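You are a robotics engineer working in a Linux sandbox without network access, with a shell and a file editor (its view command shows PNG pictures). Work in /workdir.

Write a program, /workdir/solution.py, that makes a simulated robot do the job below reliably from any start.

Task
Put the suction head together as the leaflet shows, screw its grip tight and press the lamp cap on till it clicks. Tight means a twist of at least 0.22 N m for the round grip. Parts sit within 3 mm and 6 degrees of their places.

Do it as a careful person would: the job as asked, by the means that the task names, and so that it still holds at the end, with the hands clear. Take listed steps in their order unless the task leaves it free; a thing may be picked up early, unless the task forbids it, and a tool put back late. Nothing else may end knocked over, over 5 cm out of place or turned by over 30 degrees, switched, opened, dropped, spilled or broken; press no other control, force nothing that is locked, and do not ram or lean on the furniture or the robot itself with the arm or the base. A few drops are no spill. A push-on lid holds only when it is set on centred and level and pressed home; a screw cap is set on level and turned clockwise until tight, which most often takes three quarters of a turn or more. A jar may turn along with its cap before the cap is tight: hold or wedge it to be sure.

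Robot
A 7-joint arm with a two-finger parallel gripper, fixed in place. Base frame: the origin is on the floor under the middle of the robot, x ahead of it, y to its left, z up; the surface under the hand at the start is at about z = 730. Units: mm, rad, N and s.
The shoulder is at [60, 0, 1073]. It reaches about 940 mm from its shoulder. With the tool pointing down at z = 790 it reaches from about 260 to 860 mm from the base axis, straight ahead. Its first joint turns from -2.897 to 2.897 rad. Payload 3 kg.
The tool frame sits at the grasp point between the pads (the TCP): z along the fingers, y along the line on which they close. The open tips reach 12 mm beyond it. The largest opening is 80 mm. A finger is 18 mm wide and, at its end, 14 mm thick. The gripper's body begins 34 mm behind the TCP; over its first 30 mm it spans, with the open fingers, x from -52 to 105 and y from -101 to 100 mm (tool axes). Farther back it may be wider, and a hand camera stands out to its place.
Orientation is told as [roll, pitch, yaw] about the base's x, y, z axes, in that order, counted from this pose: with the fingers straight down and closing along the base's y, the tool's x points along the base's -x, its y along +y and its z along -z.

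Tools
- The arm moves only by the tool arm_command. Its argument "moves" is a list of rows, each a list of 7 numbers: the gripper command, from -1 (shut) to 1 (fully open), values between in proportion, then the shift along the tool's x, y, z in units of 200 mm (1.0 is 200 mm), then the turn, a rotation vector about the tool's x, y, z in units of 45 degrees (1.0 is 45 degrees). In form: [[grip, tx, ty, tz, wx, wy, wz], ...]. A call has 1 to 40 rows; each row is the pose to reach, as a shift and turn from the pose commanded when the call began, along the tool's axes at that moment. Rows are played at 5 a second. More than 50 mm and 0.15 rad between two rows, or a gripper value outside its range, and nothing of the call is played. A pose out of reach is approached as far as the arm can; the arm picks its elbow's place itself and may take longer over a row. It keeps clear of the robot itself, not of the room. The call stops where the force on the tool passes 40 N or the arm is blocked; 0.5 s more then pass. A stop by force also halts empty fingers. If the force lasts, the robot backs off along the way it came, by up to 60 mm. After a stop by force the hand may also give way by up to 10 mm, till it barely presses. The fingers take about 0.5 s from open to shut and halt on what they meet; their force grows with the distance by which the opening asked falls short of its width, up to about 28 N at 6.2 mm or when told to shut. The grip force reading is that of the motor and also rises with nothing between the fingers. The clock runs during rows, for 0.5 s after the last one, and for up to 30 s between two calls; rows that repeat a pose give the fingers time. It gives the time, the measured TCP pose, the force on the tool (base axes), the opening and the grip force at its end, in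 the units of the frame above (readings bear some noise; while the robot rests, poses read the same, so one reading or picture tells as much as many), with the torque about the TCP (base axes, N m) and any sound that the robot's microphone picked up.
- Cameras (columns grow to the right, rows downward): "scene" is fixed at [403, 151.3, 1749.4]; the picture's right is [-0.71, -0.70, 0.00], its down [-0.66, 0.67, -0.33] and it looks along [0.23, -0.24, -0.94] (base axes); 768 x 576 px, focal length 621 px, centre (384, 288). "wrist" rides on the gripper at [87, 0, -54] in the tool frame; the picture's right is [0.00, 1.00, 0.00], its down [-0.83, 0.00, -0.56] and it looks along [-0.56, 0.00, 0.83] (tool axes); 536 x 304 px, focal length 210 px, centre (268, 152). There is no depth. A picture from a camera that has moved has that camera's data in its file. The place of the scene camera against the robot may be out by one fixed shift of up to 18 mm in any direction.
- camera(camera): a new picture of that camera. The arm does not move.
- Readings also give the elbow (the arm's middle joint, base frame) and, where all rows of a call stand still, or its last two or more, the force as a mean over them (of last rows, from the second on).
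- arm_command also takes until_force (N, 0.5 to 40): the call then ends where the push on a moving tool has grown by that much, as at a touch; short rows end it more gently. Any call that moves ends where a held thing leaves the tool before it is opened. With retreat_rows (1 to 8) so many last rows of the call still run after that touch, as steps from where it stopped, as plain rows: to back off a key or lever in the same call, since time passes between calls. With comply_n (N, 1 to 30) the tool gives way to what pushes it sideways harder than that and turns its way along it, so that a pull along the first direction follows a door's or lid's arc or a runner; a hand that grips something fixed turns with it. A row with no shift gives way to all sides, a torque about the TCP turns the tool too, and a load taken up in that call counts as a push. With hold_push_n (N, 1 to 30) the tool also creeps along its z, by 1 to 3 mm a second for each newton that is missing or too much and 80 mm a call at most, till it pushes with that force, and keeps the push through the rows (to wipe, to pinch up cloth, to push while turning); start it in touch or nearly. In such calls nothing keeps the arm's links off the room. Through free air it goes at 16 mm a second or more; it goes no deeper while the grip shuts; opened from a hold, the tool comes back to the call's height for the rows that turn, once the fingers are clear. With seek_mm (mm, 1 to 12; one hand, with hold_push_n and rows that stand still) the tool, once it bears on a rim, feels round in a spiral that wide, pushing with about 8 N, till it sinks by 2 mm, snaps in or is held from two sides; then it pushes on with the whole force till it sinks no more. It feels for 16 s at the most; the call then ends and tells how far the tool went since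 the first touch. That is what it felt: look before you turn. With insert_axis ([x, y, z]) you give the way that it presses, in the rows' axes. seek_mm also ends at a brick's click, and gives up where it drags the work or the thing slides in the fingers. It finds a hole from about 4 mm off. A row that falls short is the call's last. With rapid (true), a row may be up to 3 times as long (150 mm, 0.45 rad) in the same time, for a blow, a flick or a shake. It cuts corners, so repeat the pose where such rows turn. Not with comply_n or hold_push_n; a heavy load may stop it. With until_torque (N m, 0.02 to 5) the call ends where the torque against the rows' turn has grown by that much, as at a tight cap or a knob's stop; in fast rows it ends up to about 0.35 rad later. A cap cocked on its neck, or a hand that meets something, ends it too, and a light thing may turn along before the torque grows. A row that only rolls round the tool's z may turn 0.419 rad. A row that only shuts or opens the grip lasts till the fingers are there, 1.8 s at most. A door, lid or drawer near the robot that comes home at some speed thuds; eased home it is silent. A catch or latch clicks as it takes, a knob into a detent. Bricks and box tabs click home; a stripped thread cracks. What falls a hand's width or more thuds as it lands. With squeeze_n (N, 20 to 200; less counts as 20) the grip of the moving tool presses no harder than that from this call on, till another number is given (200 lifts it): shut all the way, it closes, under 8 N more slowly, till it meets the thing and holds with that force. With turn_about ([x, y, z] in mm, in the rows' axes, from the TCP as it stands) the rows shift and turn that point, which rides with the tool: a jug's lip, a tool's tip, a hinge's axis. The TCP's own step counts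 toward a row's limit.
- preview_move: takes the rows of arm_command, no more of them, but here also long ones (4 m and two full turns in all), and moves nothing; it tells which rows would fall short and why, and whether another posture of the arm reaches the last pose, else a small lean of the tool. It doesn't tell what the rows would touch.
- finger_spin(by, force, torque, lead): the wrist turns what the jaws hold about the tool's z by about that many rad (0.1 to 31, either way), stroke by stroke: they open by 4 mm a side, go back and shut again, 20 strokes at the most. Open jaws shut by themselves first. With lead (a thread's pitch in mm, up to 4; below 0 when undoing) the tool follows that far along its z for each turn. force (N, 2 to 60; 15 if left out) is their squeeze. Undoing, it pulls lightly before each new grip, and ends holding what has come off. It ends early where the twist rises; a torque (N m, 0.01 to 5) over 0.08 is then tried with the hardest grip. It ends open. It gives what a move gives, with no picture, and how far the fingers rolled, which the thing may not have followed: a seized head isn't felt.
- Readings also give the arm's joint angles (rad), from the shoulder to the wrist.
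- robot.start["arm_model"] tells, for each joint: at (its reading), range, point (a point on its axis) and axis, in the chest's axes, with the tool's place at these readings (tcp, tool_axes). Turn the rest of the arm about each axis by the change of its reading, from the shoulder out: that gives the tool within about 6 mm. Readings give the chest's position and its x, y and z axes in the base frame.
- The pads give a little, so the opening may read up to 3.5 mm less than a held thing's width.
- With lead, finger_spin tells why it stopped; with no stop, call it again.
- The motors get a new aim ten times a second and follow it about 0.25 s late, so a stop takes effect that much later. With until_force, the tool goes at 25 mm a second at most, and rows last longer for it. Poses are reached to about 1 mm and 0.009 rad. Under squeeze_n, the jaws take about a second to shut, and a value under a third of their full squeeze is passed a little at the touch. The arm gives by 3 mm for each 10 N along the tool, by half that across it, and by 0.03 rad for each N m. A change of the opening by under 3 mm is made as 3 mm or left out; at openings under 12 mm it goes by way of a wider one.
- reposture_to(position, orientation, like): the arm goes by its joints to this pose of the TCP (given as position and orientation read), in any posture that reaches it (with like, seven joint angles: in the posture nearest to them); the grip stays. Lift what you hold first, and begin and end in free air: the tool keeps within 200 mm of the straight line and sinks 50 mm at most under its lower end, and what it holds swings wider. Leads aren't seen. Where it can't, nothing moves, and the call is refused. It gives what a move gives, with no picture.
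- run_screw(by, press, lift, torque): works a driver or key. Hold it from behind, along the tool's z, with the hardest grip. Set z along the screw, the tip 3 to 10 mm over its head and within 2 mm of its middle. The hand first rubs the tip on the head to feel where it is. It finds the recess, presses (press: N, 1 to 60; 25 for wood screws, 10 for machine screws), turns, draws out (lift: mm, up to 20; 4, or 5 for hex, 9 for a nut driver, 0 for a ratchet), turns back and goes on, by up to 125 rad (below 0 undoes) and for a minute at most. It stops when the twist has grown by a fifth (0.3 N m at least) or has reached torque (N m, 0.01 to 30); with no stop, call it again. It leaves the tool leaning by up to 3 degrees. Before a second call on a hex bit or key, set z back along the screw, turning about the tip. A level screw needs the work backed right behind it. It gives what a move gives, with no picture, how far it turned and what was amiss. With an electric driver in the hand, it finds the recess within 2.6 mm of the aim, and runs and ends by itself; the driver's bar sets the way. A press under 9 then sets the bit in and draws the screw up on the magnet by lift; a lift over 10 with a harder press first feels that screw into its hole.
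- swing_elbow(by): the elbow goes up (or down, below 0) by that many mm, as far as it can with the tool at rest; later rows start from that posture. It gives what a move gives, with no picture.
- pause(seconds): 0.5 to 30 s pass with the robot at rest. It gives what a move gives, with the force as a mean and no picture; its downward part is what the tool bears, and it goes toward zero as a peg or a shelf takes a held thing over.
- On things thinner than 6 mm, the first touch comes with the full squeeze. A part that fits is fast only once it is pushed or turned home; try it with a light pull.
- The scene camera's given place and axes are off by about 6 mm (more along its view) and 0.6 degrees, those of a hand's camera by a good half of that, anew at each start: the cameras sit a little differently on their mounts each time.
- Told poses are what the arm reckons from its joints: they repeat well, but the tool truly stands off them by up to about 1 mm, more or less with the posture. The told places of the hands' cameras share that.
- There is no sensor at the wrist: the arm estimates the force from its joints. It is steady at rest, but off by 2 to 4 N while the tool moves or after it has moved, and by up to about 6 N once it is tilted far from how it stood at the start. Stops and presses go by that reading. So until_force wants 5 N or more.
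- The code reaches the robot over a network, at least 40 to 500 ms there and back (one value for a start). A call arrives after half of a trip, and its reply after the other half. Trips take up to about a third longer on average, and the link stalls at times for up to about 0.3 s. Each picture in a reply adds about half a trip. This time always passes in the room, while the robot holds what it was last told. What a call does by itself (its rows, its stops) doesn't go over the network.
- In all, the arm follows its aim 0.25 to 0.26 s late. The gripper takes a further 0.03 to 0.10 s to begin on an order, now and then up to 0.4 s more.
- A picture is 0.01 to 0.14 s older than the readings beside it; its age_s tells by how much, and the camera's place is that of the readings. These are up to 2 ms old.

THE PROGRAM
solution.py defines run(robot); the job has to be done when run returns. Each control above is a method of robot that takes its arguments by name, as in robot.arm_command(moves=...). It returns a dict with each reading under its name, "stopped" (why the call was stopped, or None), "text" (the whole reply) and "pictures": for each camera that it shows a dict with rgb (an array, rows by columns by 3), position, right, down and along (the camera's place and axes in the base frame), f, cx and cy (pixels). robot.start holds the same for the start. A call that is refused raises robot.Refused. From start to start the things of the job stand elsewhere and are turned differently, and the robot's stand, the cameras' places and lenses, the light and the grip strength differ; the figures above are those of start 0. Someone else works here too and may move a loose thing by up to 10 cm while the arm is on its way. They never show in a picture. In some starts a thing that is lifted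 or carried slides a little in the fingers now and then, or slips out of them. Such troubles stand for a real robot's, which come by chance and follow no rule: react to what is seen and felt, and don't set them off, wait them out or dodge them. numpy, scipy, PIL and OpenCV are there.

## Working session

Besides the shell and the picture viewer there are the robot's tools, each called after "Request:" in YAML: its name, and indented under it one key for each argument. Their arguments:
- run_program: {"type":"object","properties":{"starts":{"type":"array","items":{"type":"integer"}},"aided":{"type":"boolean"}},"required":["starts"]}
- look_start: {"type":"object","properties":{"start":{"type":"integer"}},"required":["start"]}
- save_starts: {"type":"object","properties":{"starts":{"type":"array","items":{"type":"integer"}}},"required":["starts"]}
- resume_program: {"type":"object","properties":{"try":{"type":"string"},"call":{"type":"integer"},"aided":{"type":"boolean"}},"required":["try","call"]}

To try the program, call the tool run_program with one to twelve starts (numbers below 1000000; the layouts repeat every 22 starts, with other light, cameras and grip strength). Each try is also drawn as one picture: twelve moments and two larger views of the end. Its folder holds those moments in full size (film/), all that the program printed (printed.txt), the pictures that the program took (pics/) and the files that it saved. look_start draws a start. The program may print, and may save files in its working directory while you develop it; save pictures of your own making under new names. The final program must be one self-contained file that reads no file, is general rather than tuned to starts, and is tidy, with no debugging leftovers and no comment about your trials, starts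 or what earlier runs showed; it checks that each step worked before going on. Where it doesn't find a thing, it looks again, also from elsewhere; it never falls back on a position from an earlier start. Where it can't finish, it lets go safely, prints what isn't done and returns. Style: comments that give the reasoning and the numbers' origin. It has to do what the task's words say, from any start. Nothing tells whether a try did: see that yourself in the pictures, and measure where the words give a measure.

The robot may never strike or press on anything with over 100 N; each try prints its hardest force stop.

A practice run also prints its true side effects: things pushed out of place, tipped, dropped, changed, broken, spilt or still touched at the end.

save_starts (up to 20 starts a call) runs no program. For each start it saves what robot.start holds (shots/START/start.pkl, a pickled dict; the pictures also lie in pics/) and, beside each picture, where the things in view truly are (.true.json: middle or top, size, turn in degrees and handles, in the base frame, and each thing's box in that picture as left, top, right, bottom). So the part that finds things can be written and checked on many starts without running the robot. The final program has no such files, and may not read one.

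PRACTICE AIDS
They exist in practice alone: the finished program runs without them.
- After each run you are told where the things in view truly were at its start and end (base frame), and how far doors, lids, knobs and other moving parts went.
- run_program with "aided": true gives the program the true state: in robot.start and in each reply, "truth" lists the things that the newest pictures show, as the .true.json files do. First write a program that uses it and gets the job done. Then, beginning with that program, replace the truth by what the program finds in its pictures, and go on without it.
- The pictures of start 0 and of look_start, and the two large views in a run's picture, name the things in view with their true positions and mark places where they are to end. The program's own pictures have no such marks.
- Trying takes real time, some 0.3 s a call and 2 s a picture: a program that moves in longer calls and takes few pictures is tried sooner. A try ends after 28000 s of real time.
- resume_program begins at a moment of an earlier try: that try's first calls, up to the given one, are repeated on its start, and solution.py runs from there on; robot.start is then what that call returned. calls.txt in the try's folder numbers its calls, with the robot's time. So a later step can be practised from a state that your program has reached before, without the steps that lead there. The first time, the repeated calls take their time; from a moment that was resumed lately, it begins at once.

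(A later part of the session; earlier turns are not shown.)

```bash
cd /workdir && sed -n 1,520p solution.py
```

```text
"""Puts the suction head together, screws its grip tight and presses its lamp cap on.

The scene camera only finds the board. All else is measured with the hand camera: a part is found
by its colours, and a model of it is then fitted to the edges in two close pictures. For each step
of the leaflet the hand takes the part (and stands it up first if it lies), measures it in the jaws,
lines it up over its seat, lowers it by feel, lets go and measures where it sits. After a slip or
any other trouble the hand is emptied, the head is inspected and the part is looked for anew.
"""

import collections
import contextlib
import functools
import heapq
import itertools

import cv2
import numpy as np
from scipy.spatial import cKDTree
from scipy.spatial.transform import Rotation


# ----------------------------------------------------------------------------------------------
# Poses are 4 x 4 matrices in the base frame; lengths are in mm.
# ----------------------------------------------------------------------------------------------

UP = np.array([0.0, 0.0, 1.0])
FINGERS_DOWN = np.diag([-1.0, 1.0, -1.0])      # the tool's axes at orientation [0, 0, 0]
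SHOULDER = np.array([60.0, 0.0, 1073.0])
UPPER_ARM, FOREARM = 327.0, 393.0               # from joint to joint, in the arm's model
RANDOM = np.random.default_rng(0)
rad = np.radians
norm = np.linalg.norm


def pose(place=(0, 0, 0), turn=None):
    out = np.eye(4)
    out[:3, 3] = place
    if turn is not None:
        out[:3, :3] = turn
    return out


def rotation(vector):
    return Rotation.from_rotvec(vector).as_matrix()


def rotvec(matrix):
    return Rotation.from_matrix(matrix[..., :3, :3]).as_rotvec()


def about(axis, angle):
    """The turn by an angle about axis 0, 1 or 2."""
    return rotation(np.eye(3)[axis] * angle)


def inverse(frame):
    return pose(-frame[:3, :3].T @ frame[:3, 3], frame[:3, :3].T)


def apply(frame, points):
    return np.asarray(points, float) @ frame[:3, :3].T + frame[:3, 3]


def shifted(frame, by):
    return pose(frame[:3, 3] + by, frame[:3, :3])


def at_height(frame, z):
    return pose([*frame[:2, 3], z], frame[:3, :3])


def unit(vectors):
    return vectors / np.maximum(norm(vectors, axis=-1, keepdims=True), 1e-9)


def cross(a, b):
    """For single vectors this is many times faster than numpy's."""
    return np.array([a[1] * b[2] - a[2] * b[1], a[2] * b[0] - a[0] * b[2], a[0] * b[1] - a[1] * b[0]])


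def angle_between(a, b):
    return float(np.arccos(np.clip(unit(a) @ unit(b), -1, 1)))


def swing(a, b):
    """The shortest turn that takes direction a to direction b, as a rotation vector."""
    axis = cross(a, b)
    if norm(axis) < 1e-6 and np.dot(a, b) < 0:
        axis = np.cross(a, np.eye(3)[np.argmin(np.abs(a))])
    return unit(axis) * angle_between(a, b)


def heading(frame):
    return float(np.arctan2(frame[1, 0], frame[0, 0]))


def lean(frame):
    return angle_between(frame[:3, 2], UP)


def level(frame):
    """The same pose with its z axis swung upright."""
    return pose(frame[:3, 3], rotation(swing(frame[:3, 2], UP)) @ frame[:3, :3])


def wrap(angle):
    return (angle + np.pi) % (2 * np.pi) - np.pi


def tool_turn(yaw, tilt=0.0):
    """Fingers down, turned by yaw; a positive tilt raises the camera's side of the hand."""
    return about(2, yaw) @ FINGERS_DOWN @ about(1, tilt)


def azimuth(place):
    return float(np.arctan2(place[1], place[0] - SHOULDER[0]))


def outward(tool):
    return unit((tool[:3, 3] - SHOULDER) * [1, 1, 0])


def split_turn(tool, last_joint=rad(-45)):
    """A tool's turn as (swing from straight down, yaw).

    The yaw is counted round the one that this angle of the last joint gives, by default the middle
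    of its range: blending two such yaws never winds past a stop.
    """
    tip = swing(-UP, tool[:3, 2])
    flat = rotation(-tip) @ tool[:3, :3] @ FINGERS_DOWN
    middle = azimuth(tool[:3, 3]) - last_joint
    return tip, middle + wrap(heading(flat) - middle)


def corner_angle(a, b, opposite):
    """The angle between two sides of a triangle."""
    return np.arccos(np.clip((a * a + b * b - opposite * opposite) / (2 * a * b), -1, 1))


def wrist_pose(tool):
    """The wrist's centre with the elbow straight up: x runs along the forearm, z along the hinge.

    From the arm's model: the forearm's axis dips 12 degrees more than its span, and the wrist's
    centre lies 207 mm behind the TCP and 88 mm off the tool's axis.
    """
    z, flange = tool[:3, 2], tool[:3, 3] - 207 * tool[:3, 2] - SHOULDER
    along = flange
    for _ in range(4):                          # which way that 88 mm points depends on the forearm
        wrist = flange - 88 * unit(along - (along @ z) * z)
        slope = np.arcsin(wrist[2] / norm(wrist)) - corner_angle(FOREARM, norm(wrist), UPPER_ARM) - rad(12)
        along = np.cos(slope) * unit(wrist * [1, 1, 0]) + np.sin(slope) * UP
    hinge = unit(cross(along, z))
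    return pose(wrist + SHOULDER, np.array([along, cross(hinge, along), hinge]).T)


def posture(tool):
    """The joints' angles for a pose, with the elbow straight up.

    The upper arm's axis lies 0.255 rad off its span, and the arm is straight with joint 4 at 0.467.
    """
    def turn(a, b, axis):
        return np.arctan2(cross(a, b) @ axis, a @ b)

    along, _, hinge, centre = wrist_pose(tool)[:3].T
    span, z = centre - SHOULDER, tool[:3, 2]
    shoulder = angle_between(span, UP) - corner_angle(UPPER_ARM, norm(span), FOREARM) - 0.255
    elbow = np.pi + 0.467 - corner_angle(UPPER_ARM, FOREARM, norm(span))
    roll = turn(unit(cross(UP, span)), hinge, along)
    twist = wrap(turn(hinge, tool[:3, 1], z) + rad(45)) - rad(45)
    return np.array([azimuth(centre), shoulder, 0, elbow, roll, angle_between(along, z), twist])


def strain(tool):
    """How near a pose is to the arm's limits; over 1, it is not tried.

    The elbow has to stay bent, and the last joint ends 164 degrees from its middle. Where the
    tool comes in line with the forearm, the joints on either side of the hinge whirl round.
    """
    elbow, roll, bend, twist = posture(tool)[3:]
    return max((2.2 - elbow) / 1.5, abs(roll) / rad(100), (rad(50) - bend) / rad(38),
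               abs(twist + rad(45)) / rad(158))


def hub(towards, height):
    """The pose with the fingers down and the upper arm upright: its elbow is 82 mm out and 316 up."""
    radius = 82 + np.sqrt(FOREARM ** 2 - (SHOULDER[2] + 316 - height - 207) ** 2) + 88
    return at_height(pose(SHOULDER + radius * about(2, towards)[:, 0], tool_turn(towards + rad(45))), height)


def climb(tool, height):
    """The way up to a height: straight, but for drawing in where the arm would be stretched out."""
    least, stops = min(posture(tool)[3], 0.9), [tool]
    for z in np.linspace(tool[2, 3], max(height, tool[2, 3]), 5)[1:]:
        stop = at_height(stops[-1], z)
        while posture(stop)[3] < least:
            stop = shifted(stop, -2 * outward(stop))
        stops.append(stop)
    return stops[1:] if norm((stops[-1] - tool)[:2]) > 1 else stops[-1:]


def within_reach(tool):
    return strain(tool) < 1


# ----------------------------------------------------------------------------------------------
# The arm
# ----------------------------------------------------------------------------------------------

class Trouble(Exception):
    """A step did not work out; the text says what was seen or felt."""


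class Arm:
    """Moves to absolute poses, by rows that count from the pose last commanded."""

    ROW_MM, ROW_RAD = 46.0, 0.135               # a little under a row's limits of 50 mm, 0.15 rad
    FULL = 80.0                                 # the largest opening
    ASTRAY = 'the arm fell short'

    def __init__(self, robot):
        self.robot = robot
        self.sounds = ''                        # all that was heard since this was last cleared
        self.read(robot.start)
        self.aim, self.opening = self.pose.copy(), self.FULL

    def read(self, reply):
        self.reply = reply
        turn = Rotation.from_euler('xyz', reply['orientation']).as_matrix() @ FINGERS_DOWN
        self.pose = pose(reply['position'], turn)
        self.width, self.joints = reply['grip_width'], reply['joint angles']
        self.torque = reply['ft_torque'][2]     # about the vertical
        self.sounds += ''.join(line for line in reply['text'].splitlines() if line.startswith('heard'))
        return reply

    def path(self, start, goals, step):
        """Poses one row apart through all goals; each corner is repeated so it is not cut."""
        out, (tip1, yaw1) = [], split_turn(start, self.joints[6])
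        for goal in goals:
            (tip0, yaw0), (tip1, yaw1) = (tip1, yaw1), split_turn(goal)
            if abs(azimuth(goal[:3, 3]) - azimuth(start[:3, 3])) < 0.1 and abs(wrap(yaw1 - yaw0)) < 0.3:
                yaw1 = yaw0 + wrap(yaw1 - yaw0)             # on the way up or down, the wrist is not unwound
            shift = goal[:3, 3] - start[:3, 3]
            count = int(np.ceil(max(norm(shift) / step, 1e-6,
                                    np.hypot(norm(tip1 - tip0), yaw1 - yaw0) / self.ROW_RAD)))
            for k in np.arange(1, count + 1) / count:
                turn = rotation(tip0 + k * (tip1 - tip0)) @ tool_turn(yaw0 + k * (yaw1 - yaw0))
                out.append(pose(start[:3, 3] + k * shift, turn))
            out.append(goal)
            start = goal
        return out

    def rows(self, poses):
        """The poses in a call's units: shifts of 200 mm and turns of 45 degrees from the aim."""
        grip, turn, out = 2 * np.clip(self.opening, 0, self.FULL) / self.FULL - 1, np.zeros(3), []
        for step in inverse(self.aim) @ np.array(poses):
            short = rotvec(step)                # past half a turn, the long way round carries on
            turn = min(short, short - 2 * np.pi * unit(short), key=lambda way: norm(way - turn))
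            out.append([float(v) for v in (grip, *step[:3, 3] / 200, *turn / rad(45))])
        return out

    def play(self, poses, **options):
        """Plays the poses; returns why the arm stopped short, or None."""
        while poses:
            # A call has 40 rows at most, and a rotation vector is unambiguous under half a turn.
            turned = [norm(rotvec(inverse(self.aim) @ p)) > 2.8 for p in poses[:40]]
            count = turned.index(True) if any(turned) else len(turned)
            reply = self.read(self.robot.arm_command(moves=self.rows(poses[:count]), **options))
            start, self.aim, poses = self.aim, poses[count - 1], poses[count:]
            miss = inverse(self.aim) @ self.pose
            if "lies on the row's line" in reply['text']:   # so it does after a stop at a touch
                line = unit((self.aim - start)[:3, 3])
                self.aim = shifted(self.aim, line * (line @ (self.pose - self.aim)[:3, 3]))
                return reply['stopped']
            short = norm(miss[:3, 3]) > 5 or norm(rotvec(miss)) > 0.04      # five times the usual miss
            if reply['stopped'] or short or 'commanded pose is now' in reply['text']:
                self.aim = self.pose.copy()     # the robot then counts from where it stands
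                return reply['stopped'] or self.ASTRAY
        return None

    def move(self, *goals, step=ROW_MM, **options):
        return self.play(self.path(self.aim, goals, step), **options)

    def go(self, *goals, step=ROW_MM):
        """A move through free air, which has to arrive."""
        stopped = self.move(*goals, step=step)
        if stopped == self.ASTRAY and norm((goals[-1] - self.pose)[:3, 3]) < 15:
            stopped = self.move(goals[-1], step=step)       # after a push, the aim was not quite known
        if stopped:
            raise Trouble(stopped)

    def reaches(self, *goals):
        """Asks the robot whether it can get through these poses from where it stands."""
        poses = self.path(self.aim, goals, step=150)
        stride = len(poses) // 20 + 1
        reply = self.robot.preview_move(moves=self.rows(poses[::-stride][::-1]))
        return not reply.get('would fall short')

    def arrive(self, goal):
        """Moves there as exactly as the motors can: their aim goes in steps of 0.8 mm and 0.009 rad."""
        for _ in range(4):
            self.go(goal)
            miss = inverse(goal) @ self.pose
            if np.abs(miss[:3, 3]).max() < 0.45 and np.abs(rotvec(miss)).max() < 0.0065:
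                break
            # Part of the miss is that rounding, so only part of it is put down to the aim.
            self.aim = goal @ pose(0.65 * miss[:3, 3], rotation(0.65 * rotvec(miss)))

    def slide(self, by, **options):
        return self.move(shifted(self.aim, by), **options)

    def sink(self, depth):
        """Goes down till something is met; returns how much of the depth is left.

        The force reading drifts by up to 6 N in motion, so a touch counts when it is felt twice.
        """
        end, left = self.aim[2, 3] - depth, np.inf
        while True:
            stopped = self.move(at_height(self.aim, end), until_force=7)
            before, left = left, self.pose[2, 3] - end
            if not stopped or left < 4 or left > before - 1.5:
                return left

    def seek(self, push):
        """Feels round for the way in, as far as the pictures may err, then presses with that force."""
        down = [float(v) for v in -self.aim[2, :3]]
        self.play([self.aim] * 3, hold_push_n=push, seek_mm=3, insert_axis=down)
        self.aim = self.pose.copy()

    def spin(self, **options):
        """Turns what the jaws hold, stroke by stroke; returns why that stopped, or None."""
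        stopped = self.read(self.robot.finger_spin(**options))['stopped']
        self.aim, self.opening = self.pose.copy(), self.width
        return stopped

    def raise_elbow(self):
        """From the hub, brings the elbow straight up, in steps that keep the tool near its place.

        With the upper arm upright, the first and third joints can be turned against each other
        without a sweep. The arm only tells these postures apart a little farther out.
        """
        upright = posture(self.pose) + self.joints[2] * np.array([-1, 0, 1, 0, 0, 0, 0])
        count = int(abs(self.joints[1]) / 0.35 + 1.7)       # about 0.35 rad of the shoulder a step
        steps = [(self.pose, like) for like in np.linspace(self.joints, upright, count)]
        outer = shifted(self.pose, 90 * outward(self.pose))
        for tool, like in steps[1:] + [(outer, posture(outer))]:
            self.read(self.robot.reposture_to(position=tool[:3, 3].tolist(), like=like.tolist(),
                                              orientation=self.reply['orientation']))
            self.aim = self.pose.copy()

    def set_jaws(self, opening, **options):
        self.opening = opening
        return self.play([self.aim] * 2, **options)

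    def picture(self, camera):
        self.read(self.robot.pause(seconds=0.5))        # after a move the tool creeps on by up to 1 mm
        return self.robot.camera(camera=camera)['pictures'][camera]


# ----------------------------------------------------------------------------------------------
# Colours. Pictures are first scaled so that the board reads BOARD_RGB, which takes out the
# camera's cast. A colour is then one or more spans of ln(G/R), ln(B/G) and ln(brightness).
# ----------------------------------------------------------------------------------------------

BOARD_RGB = np.array([62.0, 84.0, 90.0])
ANY = (-9, 9)
NEUTRAL = (-0.09, 0.14), (-0.15, 0.1)
COLOURS = dict(
    white=[(*NEUTRAL, (3.7, 9))],
    grey=[(*NEUTRAL, (3.8, 9))],
    dark=[(*NEUTRAL, (0, 4.35))],
    ribs=[(*NEUTRAL, (0, 4.7))],
    metal=[(*NEUTRAL, ANY)],
    red=[((-9, -0.42), (-0.28, 0.2), ANY)],
    blue=[((0.25, 9), (0.19, 9), ANY)],
    yellow=[((-0.26, 0.1), (-9, -0.52), ANY)],
    orange=[((-0.8, -0.28), (-9, -0.5), ANY)],
    # Glossy parts also mirror the wood under them, and they go pale in the lamp's glare.
    green=[((0.53, 9), (-9, -0.1), ANY), ((0.1, 9), (-9, -0.31), ANY), ((0.1, 9), (-9, -0.06), (4.7, 9))],
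    copper=[((-0.8, -0.32), (-0.8, -0.2), ANY), ((-0.8, -0.1), (-0.9, -0.4), (5.0, 9))],
    board=[((0.16, 0.42), (-0.06, 0.18), ANY)],
    table=[((-0.3, -0.08), (-0.46, -0.2), ANY), ((0.3, 0.55), (-0.34, -0.14), ANY)])    # wood, mat
COLOUR = {name: index for index, name in enumerate(COLOURS)}
GREYS = slice(0, 5)
SOFTNESS = 0.05, 0.05, 0.2                      # about twice the grain of each measure


def colour_scores(image):
    """For each colour and pixel: from 1, well inside the colour's spans, to -1, well outside."""
    image = np.maximum(image, 0) + 5            # the 5 calms the grain of dark pixels
    logs = np.log(image)
    measures = logs[..., 1] - logs[..., 0], logs[..., 2] - logs[..., 1], np.log(image.mean(-1))

    def depth_in(spans):
        return np.min([np.minimum(m - low, high - m) / soft
                       for m, (low, high), soft in zip(measures, spans, SOFTNESS)], 0)

    scores = np.array([np.max([depth_in(spans) for spans in choices], 0)
                       for choices in COLOURS.values()], np.float32).clip(-1, 1)
    scores[COLOUR['metal']] = scores[COLOUR['metal']].clip(-0.3, 1)     # it mirrors anything
    return scores


# ----------------------------------------------------------------------------------------------
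# Shapes: every thing is a few rods and boxes in its own frame, with the origin under its middle.
# ----------------------------------------------------------------------------------------------

def spread(low, high, gap):
    """Middles of equal steps of about that gap, and the step's length."""
    count = max(1, int(round((high - low) / gap)))
    return low + (np.arange(count) + 0.5) * (high - low) / count, (high - low) / count


def slab(origin, rays, low, high):
    """Where rays enter and leave the space between two planes, as multiples of the rays."""
    rays = np.where(np.abs(rays) < 1e-9, 1e-9, rays)
    a, b = (low - origin) / rays, (high - origin) / rays
    return np.minimum(a, b), np.maximum(a, b)


class Rod:
    """An upright cylinder. One of no height is a mark on a face, such as a hole's mouth."""

    def __init__(self, radius, z0, z1, colour, x=0.0, top=None):
        self.radius, self.colour, self.top = radius, colour, top or colour
        self.flat = z1 == z0
        z0, z1 = (z0 - 0.1, z1 + 0.1) if self.flat else (z0, z1)
        self.axis = np.array([x, 0.0, 0.0])
        self.low, self.high = np.array([x - radius, -radius, z0]), np.array([x + radius, radius, z1])
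        self.foot = max(z0, 1.5)                # every part's foot has a chamfer of that height

    def ring(self, count):
        angles = (np.arange(count) + 0.5) * 2 * np.pi / count
        return np.stack([np.cos(angles), np.sin(angles), 0 * angles], 1)

    def corners(self):
        return np.vstack([self.axis + self.radius * self.ring(16) + z * UP
                          for z in (self.low[2], self.high[2])])

    def faces(self, gap):
        """Yields (points, normals, area for each point, colour)."""
        out = self.ring(max(6, int(2 * np.pi * self.radius / gap)))
        heights, step = spread(self.low[2], self.high[2], gap)
        for z in [] if self.flat else heights:
            yield (self.axis + self.radius * out + z * UP, out,
                   2 * np.pi * self.radius * step / len(out), self.colour)
        radii, step = spread(0, self.radius, gap)
        for r in radii:
            out = self.ring(max(3, int(2 * np.pi * r / gap)))
            for z, side, colour in ((self.low[2], -1, self.colour), (self.high[2], 1, self.top)):
                yield (self.axis + r * out + z * UP, 0 * out + side * UP,
                       2 * np.pi * r * step / len(out), colour)

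    def edges(self, eye, gap):
        """Yields (points, tangents) of the rims and of the outline as seen from the eye."""
        out = self.ring(max(20, int(2 * np.pi * self.radius / gap)))
        for z in [(self.low[2] + self.high[2]) / 2] if self.flat else [self.foot, self.high[2]]:
            yield self.axis + self.radius * out + z * UP, np.cross(UP, out)
        away = eye[:2] - self.axis[:2]
        if not self.flat and norm(away) > 1.5 * self.radius:
            heights = spread(self.foot, self.high[2], gap)[0][:, None] * UP
            for side in (1, -1):
                angle = np.arctan2(away[1], away[0]) + side * np.arccos(self.radius / norm(away))
                foot = self.axis + self.radius * np.array([np.cos(angle), np.sin(angle), 0])
                yield foot + heights, 0 * heights + UP

    def distance(self, points):
        out = np.stack([norm(points[..., :2] - self.axis[:2], axis=-1) - self.radius,
                        np.maximum(self.low[2] - points[..., 2], points[..., 2] - self.high[2])], -1)
        return norm(np.maximum(out, 0), axis=-1) + np.minimum(out.max(-1), 0)

    def crossing(self, origin, rays):
        enter, leave = slab(origin[2], rays[:, 2], self.foot, self.high[2])
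        o, d = origin[:2] - self.axis[:2], rays[:, :2]
        a, b = (d * d).sum(1) + 1e-12, d @ o
        root = np.sqrt(np.maximum(b * b - a * (o @ o - self.radius ** 2), 0))
        return np.maximum(enter, (-b - root) / a), np.minimum(leave, (-b + root) / a)


class Box:
    """A box given by its spans along x, y and z. One of no height is a mark on a face."""

    def __init__(self, xs, ys, zs, colour):
        self.colour = colour
        self.flat = zs[0] == zs[1]
        spans = np.sort([xs, ys, np.add(zs, (-0.1, 0.1)) if self.flat else zs], axis=1).astype(float)
        self.low, self.high = spans[:, 0], spans[:, 1]

    def corners(self):
        return np.array(list(itertools.product(*zip(self.low, self.high))))

    def grid(self, gap, fixed):
        """Points over the axes that are not fixed, and the measure that each stands for."""
        spans = [([fixed[k]], 1) if k in fixed else spread(self.low[k], self.high[k], gap)
                 for k in range(3)]
        points = np.stack(np.meshgrid(*[s[0] for s in spans]), -1).reshape(-1, 3)
        return points, np.prod([s[1] for s in spans])

    def faces(self, gap):
        for k in [2] if self.flat else range(3):
            for side, bound in ((-1, self.low), (1, self.high)):
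                points, area = self.grid(gap, {k: bound[k]})
                yield points, 0 * points + side * np.eye(3)[k], area, self.colour

    def edges(self, eye, gap):
        for k in range(2 if self.flat else 3):
            i, j = [n for n in range(3) if n != k]
            bounds = [(self.low[n], self.high[n]) for n in (i, j)]
            if self.flat:
                bounds[1] = [np.mean(bounds[1])]
            for a, b in itertools.product(*bounds):
                points = self.grid(gap, {i: a, j: b})[0]
                yield points, 0 * points + np.eye(3)[k]

    def distance(self, points):
        out = np.maximum(self.low - points, points - self.high)
        return norm(np.maximum(out, 0), axis=-1) + np.minimum(out.max(-1), 0)

    def crossing(self, origin, rays):
        enter, leave = slab(origin, rays, self.low, self.high)
        return enter.max(1), leave.min(1)
```

Request:
run_program:
  starts: [200,201,202,203,204,205,206,207,208,209,210,211]
  aided: false

```text
start 200: the program ran to its end; ended at 1135 s after 693 calls; force stops 0; side effects: none; picture: runs/032_start200/film.png
truly, at the start (base frame, mm): dust cup middle [607.0, 323.0, 759.0], turned 39.0 degrees; filter cartridge middle [817.0, 214.0, 765.0], turned -94.0 degrees; motor mount middle [523.0, 5.0, 752.0], turned -175.0 degrees; fan motor middle [682.0, 227.0, 766.0], turned -25.0 degrees; impeller middle [524.0, 210.0, 744.0], turned -5.0 degrees; battery cell middle [636.0, -234.0, 770.0], turned -172.0 degrees; battery cell middle [535.0, -181.0, 770.0], turned -45.0 degrees; battery cell middle [587.0, -403.0, 770.0], turned -180.0 degrees; battery cell middle [630.0, -384.0, 770.0], turned 135.0 degrees; battery cell middle [635.0, -455.0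, 770.0], turned -2.0 degrees; contact bar middle [551.0, -274.0, 744.0], turned -45.0 degrees; end panel middle [752.0, 220.0, 780.0], turned -90.0 degrees; end panel middle [752.0, 160.0, 780.0], turned -90.0 degrees; head cover middle [795.0, -99.0, 775.0], turned 89.0 degrees; round grip middle [714.0, -240.0, 764.0], turned -10.0 degrees; lamp cap middle [492.0, -187.0, 736.0], turned -170.0 degrees
truly, at the end (base frame, mm): end panel middle [640.0, -167.0, 790.0], turned -90.0 degrees; end panel middle [639.0, 68.0, 790.0], turned -89.0 degrees; head cover middle [639.0, -49.0, 799.0], turned -90.0 degrees; round grip middle [639.0, -36.0, 856.0], turned -6.0 degrees; lamp cap middle [639.0, -124.0, 837.0], turned -124.0 degrees; suction head chassis middle [639.0, -49.0, 793.0], turned -90.0 degrees; suction head kit board middle [660.0, -50.0, 742.0], turned -90.0 degrees; suction head leaflet middle [945.0, -125.0, 863.0], turned -90.0 degrees

start 201: the program ran to its end; ended at 12 s after 9 calls; force stops 0; side effects: none; picture: runs/032_start201/film.png
truly, at the start (base frame, mm): dust cup middle [521.0, 239.0, 759.0], turned 149.0 degrees; filter cartridge middle [769.0, 388.0, 765.0], turned -13.0 degrees; motor mount middle [610.0, 446.0, 752.0], turned 176.0 degrees; fan motor middle [683.0, 394.0, 766.0], turned 151.0 degrees; impeller middle [581.0, 358.0, 744.0], turned 12.0 degrees; battery cell middle [467.0, -77.0, 739.0], turned -84.0 degrees; battery cell middle [543.0, -142.0, 770.0], turned 105.0 degrees; battery cell middle [531.0, -247.0, 770.0], turned 100.0 degrees; battery cell middle [586.0, -262.0, 770.0], turned -180.0 degrees; battery cell middle [616.0, -392.0, 763.0], turned -156.0 degrees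; contact bar middle [545.0, -185.0, 744.0], turned 175.0 degrees; end panel middle [752.0, 320.0, 780.0], turned -90.0 degrees; end panel middle [752.0, 260.0, 780.0], turned -90.0 degrees; head cover middle [768.0, 102.0, 775.0], turned -99.0 degrees; round grip middle [765.0, -198.0, 764.0], turned 43.0 degrees; lamp cap middle [626.0, -125.0, 744.0], turned -2.0 degrees
truly, at the end (base frame, mm): dust cup middle [521.0, 239.0, 759.0], turned 149.0 degrees; filter cartridge middle [769.0, 388.0, 765.0], turned -13.0 degrees; motor mount middle [610.0, 446.0, 752.0], turned 176.0 degrees; fan motor middle [683.0, 394.0, 766.0], turned 151.0 degrees; impeller middle [581.0, 358.0, 744.0], turned 12.0 degrees; battery cell middle [467.0, -77.0, 739.0], turned -84.0 degrees; battery cell middle [543.0, -142.0, 770.0], turned 105.0 degrees; battery cell middle [531.0, -247.0, 770.0], turned 100.0 degrees; battery cell middle [586.0, -262.0, 770.0], turned -180.0 degrees; battery cell middle [616.0, -392.0, 763.0], turned -156.0 degrees; contact bar middle [545.0, -185.0, 744.0], turned 175.0 degrees; end panel middle [752.0, 320.0, 780.0], turned -90.0 degrees; end panel middle [752.0, 260.0, 780.0], turned -90.0 degrees; head cover middle [768.0, 102.0, 775.0], turned -99.0 degrees; round grip middle [765.0, -198.0, 764.0], turned 43.0 degrees; lamp cap middle [626.0, -125.0, 744.0], turned -2.0 degrees
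Stopped: the board is not to be seen. Not done: mount, cup, motor, filter, impeller, cell, cell, cell, cell, cell, bar, panel, panel, cover, grip, cap

start 202: the program ran to its end; ended at 1187 s after 712 calls; force stops 0; side effects: none; picture: runs/032_start202/film.png
truly, at the start (base frame, mm): dust cup middle [421.0, 395.0, 759.0], turned 68.0 degrees; filter cartridge middle [345.0, 666.0, 765.0], turned -31.0 degrees; motor mount middle [290.0, 643.0, 752.0], turned -45.0 degrees; fan motor middle [371.0, 718.0, 766.0], turned 79.0 degrees; impeller middle [318.0, 544.0, 744.0], turned 20.0 degrees; battery cell middle [503.0, 261.0, 763.0], turned -53.0 degrees; battery cell middle [725.0, 190.0, 770.0], turned -22.0 degrees; battery cell middle [714.0, 249.0, 770.0], turned -45.0 degrees; battery cell middle [704.0, 107.0, 770.0], turned -71.0 degrees; battery cell middle [814.0, 134.0, 770.0], turned -93.0 degrees; contact bar middle [593.0, 206.0, 744.0], turned -16.0 degrees; end panel middle [447.0, 687.0, 780.0], turned -45.0 degrees; end panel middle [489.0, 645.0, 780.0], turned -45.0 degrees; head cover middle [634.0, 528.0, 775.0], turned -30.0 degrees; round grip middle [781.0, 415.0, 764.0], turned 120.0 degrees; lamp cap middle [653.0, 247.0, 744.0], turned -2.0 degrees
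truly, at the end (base frame, mm): end panel middle [642.0, 334.0, 790.0], turned -45.0 degrees; end panel middle [476.0, 501.0, 790.0], turned -45.0 degrees; head cover middle [558.0, 418.0, 799.0], turned -45.0 degrees; round grip middle [549.0, 426.0, 856.0], turned 126.0 degrees; lamp cap middle [611.0, 364.0, 837.0], turned -16.0 degrees; suction head chassis middle [559.0, 417.0, 793.0], turned -45.0 degrees; suction head kit board middle [573.0, 431.0, 742.0], turned -45.0 degrees; suction head leaflet middle [838.0, 570.0, 863.0], turned -45.0 degrees

start 203: the program ran to its end; ended at 1113 s after 742 calls; force stops 0; side effects: none; picture: runs/032_start203/film.png
truly, at the start (base frame, mm): dust cup middle [335.0, 448.0, 759.0], turned 145.0 degrees; filter cartridge middle [358.0, 680.0, 765.0], turned 8.0 degrees; motor mount middle [223.0, 594.0, 752.0], turned -44.0 degrees; fan motor middle [297.0, 802.0, 766.0], turned 97.0 degrees; impeller middle [176.0, 726.0, 744.0], turned 82.0 degrees; battery cell middle [727.0, 235.0, 770.0], turned -61.0 degrees; battery cell middle [412.0, 376.0, 770.0], turned -165.0 degrees; battery cell middle [537.0, 330.0, 770.0], turned -134.0 degrees; battery cell middle [623.0, 316.0, 770.0], turned 135.0 degrees; battery cell middle [813.0, 157.0, 763.0], turned -49.0 degrees; contact bar middle [589.0, 257.0, 744.0], turned -33.0 degrees; end panel middle [376.0, 758.0, 780.0], turned -45.0 degrees; end panel middle [419.0, 716.0, 780.0], turned -45.0 degrees; head cover middle [590.0, 562.0, 775.0], turned -45.0 degrees; round grip middle [744.0, 437.0, 764.0], turned 118.0 degrees; lamp cap middle [661.0, 281.0, 744.0], turned 79.0 degrees
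truly, at the end (base frame, mm): end panel middle [572.0, 404.0, 790.0], turned -45.0 degrees; end panel middle [404.0, 571.0, 790.0], turned -45.0 degrees; head cover middle [489.0, 487.0, 799.0], turned -45.0 degrees; round grip middle [479.0, 497.0, 856.0], turned 103.0 degrees; lamp cap middle [542.0, 434.0, 837.0], turned 114.0 degrees; suction head chassis middle [488.0, 488.0, 793.0], turned -45.0 degrees; suction head kit board middle [502.0, 502.0, 742.0], turned -45.0 degrees; suction head leaflet middle [752.0, 643.0, 863.0], turned -45.0 degrees

start 204: the program ran to its end; ended at 1505 s after 787 calls; force stops 0; side effects: none; picture: runs/032_start204/film.png
truly, at the start (base frame, mm): dust cup middle [506.0, 20.0, 759.0], turned -171.0 degrees; filter cartridge middle [739.0, 306.0, 765.0], turned -85.0 degrees; motor mount middle [488.0, 156.0, 749.0], turned 43.0 degrees; fan motor middle [647.0, 162.0, 766.0], turned -125.0 degrees; impeller middle [516.0, 253.0, 744.0], turned -166.0 degrees; battery cell middle [589.0, -329.0, 770.0], turned -117.0 degrees; battery cell middle [516.0, -405.0, 770.0], turned -36.0 degrees; battery cell middle [528.0, -58.0, 770.0], turned 72.0 degrees; battery cell middle [458.0, -300.0, 739.0], turned 89.0 degrees; battery cell middle [660.0, -432.0, 770.0], turned -90.0 degrees; contact bar middle [518.0, -243.0, 744.0], turned -54.0 degrees; end panel middle [752.0, 220.0, 780.0], turned -90.0 degrees; end panel middle [752.0, 160.0, 780.0], turned -90.0 degrees; head cover middle [765.0, -70.0, 775.0], turned -90.0 degrees; round grip middle [744.0, -248.0, 764.0], turned -45.0 degrees; lamp cap middle [597.0, -234.0, 744.0], turned 92.0 degrees
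truly, at the end (base frame, mm): end panel middle [640.0, -167.0, 790.0], turned -90.0 degrees; end panel middle [640.0, 68.0, 790.0], turned -90.0 degrees; head cover middle [640.0, -49.0, 799.0], turned -90.0 degrees; round grip middle [640.0, -37.0, 856.0], turned -41.0 degrees; lamp cap middle [640.0, -124.0, 837.0], turned 80.0 degrees; suction head chassis middle [640.0, -50.0, 793.0], turned -90.0 degrees; suction head kit board middle [660.0, -50.0, 742.0], turned -90.0 degrees; suction head leaflet middle [939.0, -134.0, 863.0], turned -91.0 degrees

start 205: the program ran to its end; ended at 1205 s after 710 calls; force stops 0; side effects: none; picture: runs/032_start205/film.png
truly, at the start (base frame, mm): dust cup middle [513.0, 166.0, 759.0], turned 130.0 degrees; filter cartridge middle [839.0, 272.0, 757.0], turned -22.0 degrees; motor mount middle [548.0, 378.0, 752.0], turned -58.0 degrees; fan motor middle [747.0, 356.0, 766.0], turned -34.0 degrees; impeller middle [519.0, 292.0, 744.0], turned -142.0 degrees; battery cell middle [553.0, -85.0, 770.0], turned -45.0 degrees; battery cell middle [536.0, -351.0, 770.0], turned -127.0 degrees; battery cell middle [622.0, -191.0, 770.0], turned -22.0 degrees; battery cell middle [660.0, -334.0, 770.0], turned -90.0 degrees; battery cell middle [550.0, -499.0, 763.0], turned -31.0 degrees; contact bar middle [513.0, -239.0, 744.0], turned 53.0 degrees; end panel middle [752.0, 270.0, 780.0], turned -90.0 degrees; end panel middle [752.0, 210.0, 780.0], turned -90.0 degrees; head cover middle [762.0, 13.0, 775.0], turned 93.0 degrees; round grip middle [765.0, -224.0, 764.0], turned 164.0 degrees; lamp cap middle [556.0, -134.0, 744.0], turned 127.0 degrees
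truly, at the end (base frame, mm): end panel middle [639.0, -118.0, 790.0], turned -90.0 degrees; end panel middle [640.0, 117.0, 790.0], turned -90.0 degrees; head cover middle [640.0, 0.0, 799.0], turned -90.0 degrees; round grip middle [639.0, 13.0, 856.0], turned 162.0 degrees; lamp cap middle [640.0, -75.0, 837.0], turned 149.0 degrees; suction head chassis middle [639.0, 0.0, 793.0], turned -90.0 degrees; suction head kit board middle [660.0, 0.0, 742.0], turned -90.0 degrees; suction head leaflet middle [942.0, -107.0, 863.0], turned -89.0 degrees

start 206: the program ran to its end; ended at 1111 s after 708 calls; force stops 0; side effects: none; picture: runs/032_start206/film.png
truly, at the start (base frame, mm): dust cup middle [587.0, 223.0, 759.0], turned 39.0 degrees; filter cartridge middle [731.0, 354.0, 765.0], turned -95.0 degrees; motor mount middle [563.0, 365.0, 752.0], turned 114.0 degrees; fan motor middle [783.0, 336.0, 766.0], turned 40.0 degrees; impeller middle [493.0, 242.0, 742.0], turned 1.0 degrees; battery cell middle [551.0, -354.0, 770.0], turned 149.0 degrees; battery cell middle [512.0, -211.0, 770.0], turned 125.0 degrees; battery cell middle [557.0, -276.0, 770.0], turned 175.0 degrees; battery cell middle [597.0, -271.0, 770.0], turned 46.0 degrees; battery cell middle [588.0, -478.0, 763.0], turned 107.0 degrees; contact bar middle [507.0, 4.0, 744.0], turned 73.0 degrees; end panel middle [752.0, 270.0, 780.0], turned -90.0 degrees; end panel middle [752.0, 210.0, 780.0], turned -90.0 degrees; head cover middle [765.0, -20.0, 775.0], turned -90.0 degrees; round grip middle [794.0, -229.0, 764.0], turned -88.0 degrees; lamp cap middle [520.0, -293.0, 744.0], turned 90.0 degrees
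truly, at the end (base frame, mm): end panel middle [640.0, -118.0, 790.0], turned -90.0 degrees; end panel middle [640.0, 118.0, 790.0], turned -90.0 degrees; head cover middle [641.0, 1.0, 799.0], turned -90.0 degrees; round grip middle [640.0, 13.0, 856.0], turned -91.0 degrees; lamp cap middle [641.0, -74.0, 837.0], turned 127.0 degrees; suction head chassis middle [640.0, 0.0, 793.0], turned -90.0 degrees; suction head kit board middle [660.0, 0.0, 742.0], turned -90.0 degrees; suction head leaflet middle [947.0, -58.0, 863.0], turned -90.0 degrees

start 207: the program ran to its end; ended at 1148 s after 754 calls; force stops 0; side effects: none; picture: runs/032_start207/film.png
truly, at the start (base frame, mm): dust cup middle [609.0, 301.0, 759.0], turned 61.0 degrees; filter cartridge middle [840.0, 176.0, 757.0], turned 27.0 degrees; motor mount middle [525.0, 158.0, 752.0], turned 25.0 degrees; fan motor middle [814.0, 268.0, 766.0], turned 129.0 degrees; impeller middle [515.0, 311.0, 744.0], turned -80.0 degrees; battery cell middle [636.0, -323.0, 770.0], turned 178.0 degrees; battery cell middle [509.0, -123.0, 770.0], turned -128.0 degrees; battery cell middle [518.0, -329.0, 770.0], turned 128.0 degrees; battery cell middle [556.0, -332.0, 770.0], turned -120.0 degrees; battery cell middle [542.0, -547.0, 763.0], turned 50.0 degrees; contact bar middle [565.0, -411.0, 744.0], turned -51.0 degrees; end panel middle [752.0, 220.0, 780.0], turned -90.0 degrees; end panel middle [752.0, 160.0, 780.0], turned -90.0 degrees; head cover middle [765.0, -70.0, 775.0], turned -90.0 degrees; round grip middle [778.0, -288.0, 764.0], turned 105.0 degrees; lamp cap middle [525.0, -276.0, 744.0], turned -139.0 degrees
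truly, at the end (base frame, mm): end panel middle [639.0, -168.0, 790.0], turned -89.0 degrees; end panel middle [637.0, 68.0, 790.0], turned -90.0 degrees; head cover middle [637.0, -50.0, 799.0], turned -90.0 degrees; round grip middle [638.0, -37.0, 856.0], turned 106.0 degrees; lamp cap middle [638.0, -125.0, 837.0], turned -107.0 degrees; suction head chassis middle [638.0, -50.0, 793.0], turned -90.0 degrees; suction head kit board middle [660.0, -50.0, 742.0], turned -90.0 degrees; suction head leaflet middle [935.0, -173.0, 863.0], turned -89.0 degrees

start 208: the program ran to its end; ended at 1432 s after 802 calls; force stops 0; side effects: none; picture: runs/032_start208/film.png
truly, at the start (base frame, mm): dust cup middle [596.0, 346.0, 759.0], turned 22.0 degrees; filter cartridge middle [620.0, 241.0, 765.0], turned 75.0 degrees; motor mount middle [548.0, 283.0, 752.0], turned 17.0 degrees; fan motor middle [768.0, 295.0, 766.0], turned -135.0 degrees; impeller middle [497.0, 106.0, 744.0], turned -119.0 degrees; battery cell middle [547.0, -414.0, 770.0], turned 124.0 degrees; battery cell middle [533.0, -189.0, 770.0], turned 60.0 degrees; battery cell middle [543.0, -68.0, 770.0], turned 132.0 degrees; battery cell middle [501.0, -320.0, 770.0], turned 152.0 degrees; battery cell middle [633.0, -479.0, 763.0], turned 41.0 degrees; contact bar middle [595.0, -290.0, 744.0], turned -90.0 degrees; end panel middle [752.0, 220.0, 780.0], turned -90.0 degrees; end panel middle [752.0, 160.0, 780.0], turned -90.0 degrees; head cover middle [765.0, -70.0, 775.0], turned -90.0 degrees; round grip middle [754.0, -246.0, 764.0], turned 139.0 degrees; lamp cap middle [555.0, -255.0, 744.0], turned 95.0 degrees
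truly, at the end (base frame, mm): end panel middle [639.0, -168.0, 790.0], turned -90.0 degrees; end panel middle [639.0, 68.0, 790.0], turned -90.0 degrees; head cover middle [640.0, -49.0, 799.0], turned -90.0 degrees; round grip middle [640.0, -37.0, 856.0], turned 146.0 degrees; lamp cap middle [640.0, -124.0, 837.0], turned 117.0 degrees; suction head chassis middle [640.0, -50.0, 793.0], turned -90.0 degrees; suction head kit board middle [660.0, -50.0, 742.0], turned -90.0 degrees; suction head leaflet middle [946.0, -64.0, 863.0], turned -90.0 degrees

start 209: the program ran to its end; ended at 1391 s after 815 calls; force stops 0; side effects: none; picture: runs/032_start209/film.png
truly, at the start (base frame, mm): dust cup middle [537.0, 238.0, 759.0], turned 133.0 degrees; filter cartridge middle [769.0, 397.0, 765.0], turned -133.0 degrees; motor mount middle [513.0, 359.0, 752.0], turned -127.0 degrees; fan motor middle [870.0, 330.0, 745.0], turned 96.0 degrees; impeller middle [590.0, 356.0, 744.0], turned 32.0 degrees; battery cell middle [600.0, -211.0, 770.0], turned 160.0 degrees; battery cell middle [531.0, -15.0, 770.0], turned -85.0 degrees; battery cell middle [569.0, -246.0, 770.0], turned -73.0 degrees; battery cell middle [501.0, -252.0, 770.0], turned -163.0 degrees; battery cell middle [669.0, -433.0, 763.0], turned -117.0 degrees; contact bar middle [543.0, -151.0, 744.0], turned -156.0 degrees; end panel middle [752.0, 320.0, 780.0], turned -90.0 degrees; end panel middle [752.0, 260.0, 780.0], turned -90.0 degrees; head cover middle [765.0, 30.0, 775.0], turned -90.0 degrees; round grip middle [710.0, -141.0, 764.0], turned -152.0 degrees; lamp cap middle [618.0, -247.0, 744.0], turned -68.0 degrees
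truly, at the end (base frame, mm): end panel middle [640.0, 168.0, 790.0], turned -90.0 degrees; end panel middle [638.0, -68.0, 790.0], turned -91.0 degrees; head cover middle [640.0, 51.0, 799.0], turned -91.0 degrees; round grip middle [639.0, 63.0, 856.0], turned -140.0 degrees; lamp cap middle [639.0, -24.0, 837.0], turned -41.0 degrees; suction head chassis middle [639.0, 50.0, 793.0], turned -91.0 degrees; suction head kit board middle [660.0, 50.0, 742.0], turned -90.0 degrees; suction head leaflet middle [937.0, -35.0, 863.0], turned -90.0 degrees

start 210: the program ran to its end; ended at 1181 s after 820 calls; force stops 1, the hardest at 40 N; side effects: none; picture: runs/032_start210/film.png
truly, at the start (base frame, mm): dust cup middle [539.0, 302.0, 759.0], turned -28.0 degrees; filter cartridge middle [684.0, 343.0, 765.0], turned -54.0 degrees; motor mount middle [584.0, 388.0, 752.0], turned 42.0 degrees; fan motor middle [873.0, 212.0, 745.0], turned 90.0 degrees; impeller middle [521.0, 394.0, 744.0], turned 4.0 degrees; battery cell middle [558.0, -84.0, 770.0], turned -167.0 degrees; battery cell middle [617.0, -197.0, 770.0], turned -2.0 degrees; battery cell middle [514.0, -77.0, 770.0], turned -69.0 degrees; battery cell middle [562.0, -332.0, 770.0], turned 21.0 degrees; battery cell middle [660.0, -382.0, 770.0], turned -90.0 degrees; contact bar middle [529.0, -208.0, 744.0], turned 149.0 degrees; end panel middle [752.0, 270.0, 780.0], turned -90.0 degrees; end panel middle [752.0, 210.0, 780.0], turned -90.0 degrees; head cover middle [765.0, -20.0, 775.0], turned -90.0 degrees; round grip middle [801.0, -174.0, 764.0], turned -171.0 degrees; lamp cap middle [582.0, -283.0, 744.0], turned 68.0 degrees
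truly, at the end (base frame, mm): end panel middle [639.0, -118.0, 790.0], turned -90.0 degrees; end panel middle [637.0, 118.0, 790.0], turned -90.0 degrees; head cover middle [639.0, 0.0, 799.0], turned -90.0 degrees; round grip middle [638.0, 13.0, 856.0], turned -180.0 degrees; lamp cap middle [639.0, -75.0, 837.0], turned 103.0 degrees; suction head chassis middle [638.0, 0.0, 793.0], turned -90.0 degrees; suction head kit board middle [660.0, 0.0, 742.0], turned -90.0 degrees; suction head leaflet middle [941.0, -110.0, 863.0], turned -91.0 degrees

start 211: the program ran to its end; ended at 1340 s after 873 calls; force stops 0; side effects: none; picture: runs/032_start211/film.png
truly, at the start (base frame, mm): dust cup middle [519.0, 182.0, 759.0], turned -164.0 degrees; filter cartridge middle [704.0, 434.0, 765.0], turned 145.0 degrees; motor mount middle [529.0, 284.0, 752.0], turned -116.0 degrees; fan motor middle [788.0, 431.0, 766.0], turned -87.0 degrees; impeller middle [603.0, 408.0, 744.0], turned 7.0 degrees; battery cell middle [543.0, 8.0, 770.0], turned 92.0 degrees; battery cell middle [549.0, -79.0, 770.0], turned 177.0 degrees; battery cell middle [491.0, -54.0, 763.0], turned 36.0 degrees; battery cell middle [543.0, 52.0, 770.0], turned -50.0 degrees; battery cell middle [660.0, -282.0, 770.0], turned -90.0 degrees; contact bar middle [569.0, -145.0, 744.0], turned 169.0 degrees; end panel middle [752.0, 370.0, 780.0], turned -90.0 degrees; end panel middle [752.0, 310.0, 780.0], turned -90.0 degrees; head cover middle [770.0, 165.0, 775.0], turned 73.0 degrees; round grip middle [769.0, -113.0, 764.0], turned -168.0 degrees; lamp cap middle [635.0, -219.0, 744.0], turned 148.0 degrees
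truly, at the end (base frame, mm): end panel middle [640.0, -17.0, 790.0], turned -90.0 degrees; end panel middle [639.0, 218.0, 790.0], turned -90.0 degrees; head cover middle [640.0, 101.0, 799.0], turned -90.0 degrees; round grip middle [640.0, 113.0, 856.0], turned -169.0 degrees; lamp cap middle [639.0, 26.0, 837.0], turned 179.0 degrees; suction head chassis middle [640.0, 100.0, 793.0], turned -90.0 degrees; suction head kit board middle [660.0, 100.0, 742.0], turned -90.0 degrees; suction head leaflet middle [943.0, 30.0, 863.0], turned -90.0 degrees
```

```bash
cd /workdir; ls runs/032_start201 runs/032_start201/pics; cat runs/032_start201/calls.txt | cut -c1-200; cat runs/032_start201/printed.txt; grep -n "board is not" -B60 -A40 src/*.py | sed -n 1,170p
```

```text
runs/032_start201:
calls.txt
film
film.png
pics
printed.txt
solution.py

runs/032_start201/pics:
000_scene.json
000_scene.png
000_wrist.json
000_wrist.png
003_scene.json
003_scene.png
006_scene.json
006_scene.png
009_scene.json
009_scene.png
1 2.4 s arm_command
2 3.5 s pause
3 3.6 s camera
4 7.2 s arm_command
5 8.3 s pause
6 8.4 s camera
7 10.7 s arm_command
8 11.8 s pause
9 11.9 s camera
Stopped: the board is not to be seen. Not done: mount, cup, motor, filter, impeller, cell, cell, cell, cell, cell, bar, panel, panel, cover, grip, cap
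src/70_shop.py-59-        return up + between + down + [goal]
src/70_shop.py-60-
src/70_shop.py-61-    def travel(self, goal):
src/70_shop.py-62-        self.arm.go(*self.route(goal))
src/70_shop.py-63-
src/70_shop.py-64-    def can_travel(self, *goals):
src/70_shop.py-65-        return self.arm.reaches(*self.route(goals[0]), *goals[1:])
src/70_shop.py-66-
src/70_shop.py-67-    def unwind(self, allowed=0.6):
src/70_shop.py-68-        """Brings the elbow up: it drifts aside from move to move, and the wrist then runs out of range."""
src/70_shop.py-69-        if abs(self.arm.joints[2]) > allowed:
src/70_shop.py-70-            dbg('  unwind', self.arm.joints)
src/70_shop.py-71-            tool = hub(azimuth(self.arm.aim[:3, 3]), 1000)
src/70_shop.py-72-            self.travel(hub(azimuth(tool[:3, 3]), max(self.free_height(tool) + 50, 1000)))
src/70_shop.py-73-            with contextlib.suppress(self.arm.robot.Refused):
src/70_shop.py-74-                self.arm.raise_elbow()
src/70_shop.py-75-
src/70_shop.py-76-    # Looking
src/70_shop.py-77-
src/70_shop.py-78-    def view(self):
src/70_shop.py-79-        """A new picture. The place told with it is some mm off, so it is reckoned from the tool's."""
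src/70_shop.py-80-        picture = self.arm.picture('wrist')
src/70_shop.py-81-        dbg_record(picture)
src/70_shop.py-82-        jaws = Thing(fingers(max(self.arm.width, 0)), self.arm.pose)
src/70_shop.py-83-        return View(picture, self.arm.pose @ self.mount, jaws, self.gain)
src/70_shop.py-84-
src/70_shop.py-85-    def look_at(self, point, distance, yaw, tilt=0.0, part=None):
src/70_shop.py-86-        """A picture of a point from about that side, or from the nearest side that shows it."""
src/70_shop.py-87-        others, room = self.things(part), self.room()
src/70_shop.py-88-        spots = apply(part.frame, part.shape.corners) if part else point[None]
src/70_shop.py-89-        # For a close look the hand may come down between known things, but not to where a loose
src/70_shop.py-90-        # part could have been moved meanwhile.
src/70_shop.py-91-        heights = [SHAPES[step.kind].high[2] for step in STEPS if step not in self.built]
src/70_shop.py-92-        ceilings = [None] + [BOARD_Z + max(heights, default=0)] * bool(part)
src/70_shop.py-93-        options = []
src/70_shop.py-94-        for turn, tip, ceiling in itertools.product(range(-150, 151, 25), (15, 0, -15, -30), ceilings):
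src/70_shop.py-95-            axes = tool_turn(yaw + rad(turn), tilt + rad(tip))
src/70_shop.py-96-            tool, gaze = pose(point - axes @ (EYE + distance * GAZE), axes), axes @ GAZE
src/70_shop.py-97-            back = max(self.free_height(tool, ceiling) - tool[2, 3], 0) / -gaze[2]
src/70_shop.py-98-            tool = shifted(tool, -back * gaze)
src/70_shop.py-99-            if within_reach(tool):
src/70_shop.py-100-                blocked = hidden(apply(tool, EYE), spots, others).mean() if part else 0
src/70_shop.py-101-                cost = abs(turn) / 40 + abs(tip) / 12 + back / 60 * bool(part) + 8 * blocked
src/70_shop.py-102-                options.append((cost, tool))
src/70_shop.py-103-        for _, tool in sorted(options, key=lambda option: option[0])[:50]:
src/70_shop.py-104-            if room.gap(tool, 80) > 12 and self.can_travel(tool):
src/70_shop.py-105-                self.travel(tool)
src/70_shop.py-106-                return self.view()
src/70_shop.py-107-        raise Trouble('there is no place in reach from which to look')
src/70_shop.py-108-
src/70_shop.py-109-    def set_up(self):
src/70_shop.py-110-        """Finds the board, then the chassis and the hand camera's errors, then the parts."""
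src/70_shop.py-111-        picture = self.arm.robot.start['pictures']['scene']
src/70_shop.py-112-        for side in (1, -1, 0):                 # if the arm hides the board, it steps aside
src/70_shop.py-113-            frame = find_board(picture)
src/70_shop.py-114-            if frame is not None:
src/70_shop.py-115-                break
src/70_shop.py-116-            self.arm.go(pose([300, 300 * side, 1050], tool_turn(side * 0.9)))
src/70_shop.py-117-            picture = self.arm.picture('scene')
src/70_shop.py-118-        else:
src/70_shop.py:119:            raise Trouble('the board is not to be seen')
src/70_shop.py-120-        yaw = heading(frame) + np.pi / 2
src/70_shop.py-121-        for attempt in range(3):
src/70_shop.py-122-            self.bench, self.chassis = Bench(frame), Thing(SHAPES['chassis'], frame, 'chassis')
src/70_shop.py-123-            self.arm.set_jaws(Arm.FULL)
src/70_shop.py-124-            # Three sides tell the camera's shift, which turns with the hand, from the chassis's.
src/70_shop.py-125-            # Views aimed past the chassis tell the camera's roll from the chassis's turn.
src/70_shop.py-126-            looks = (((0, DECK), 310, 0, 20), ((0, DECK), 215, 0, 30), ((0, DECK), 220, -75, 0),
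src/70_shop.py-127-                     ((0, DECK), 220, 75, 0), ((110, 0), 310, 0, 15), ((-160, 0), 310, 0, 15))
src/70_shop.py-128-            views = [self.look_at(apply(frame, [0, *aim]), away + 20 * attempt, yaw + rad(turn), rad(tilt))
src/70_shop.py-129-                     for aim, away, turn, tilt in looks]
src/70_shop.py-130-            balance = white_balance(views[0].image)
src/70_shop.py-131-            self.gain = self.gain * balance
src/70_shop.py-132-            for view in views:
src/70_shop.py-133-                view.image *= balance
src/70_shop.py-134-            self.mount = calibrate(self.chassis, views)
src/70_shop.py-135-            dbg('mount', inverse(CAMERA) @ self.mount, 'chassis', self.chassis, np.degrees(heading(self.chassis.frame)), [agreement(self.chassis, [view], []) for view in views])
src/70_shop.py-136-            if min(agreement(self.chassis, [view], []) for view in views) > 0.5:
src/70_shop.py-137-                self.bench = Bench(self.chassis.frame)
src/70_shop.py-138-                return self.survey(views[:4])
src/70_shop.py-139-        raise Trouble('the chassis is not to be seen')
src/70_shop.py-140-
src/70_shop.py-141-    def survey(self, views=()):
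src/70_shop.py-142-        """Looks over the whole board, then from other places as long as a part is missing."""
src/70_shop.py-143-        self.arm.set_jaws(Arm.FULL)
src/70_shop.py-144-        views, yaw = list(views), heading(self.bench.frame) + np.pi / 2
src/70_shop.py-145-        for tour in TOURS:
src/70_shop.py-146-            views += [self.look_at(apply(self.bench.frame, [u, v, 0]), 310, yaw + rad(turn), rad(15))
src/70_shop.py-147-                      for u, v, turn in tour]
src/70_shop.py-148-            if not self.bench.leaflet:
src/70_shop.py-149-                self.bench.add_leaflet(views)
src/70_shop.py-150-            self.review(views, aloft=tour is not TOURS[0])
src/70_shop.py-151-            if not self.missing():
src/70_shop.py-152-                break
src/70_shop.py-153-            self.unwind()
src/70_shop.py-154-
src/70_shop.py-155-    def review(self, views, wanted=None, aloft=False):
src/70_shop.py-156-        """Checks the loose parts that the views show well; finds anew those that are not there.
src/70_shop.py-157-
src/70_shop.py-158-        The wanted part is always found anew. With aloft, a part that does not fit well as resting
src/70_shop.py-159-        on the bench is also looked for on other things. Returns the parts that were found.
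```

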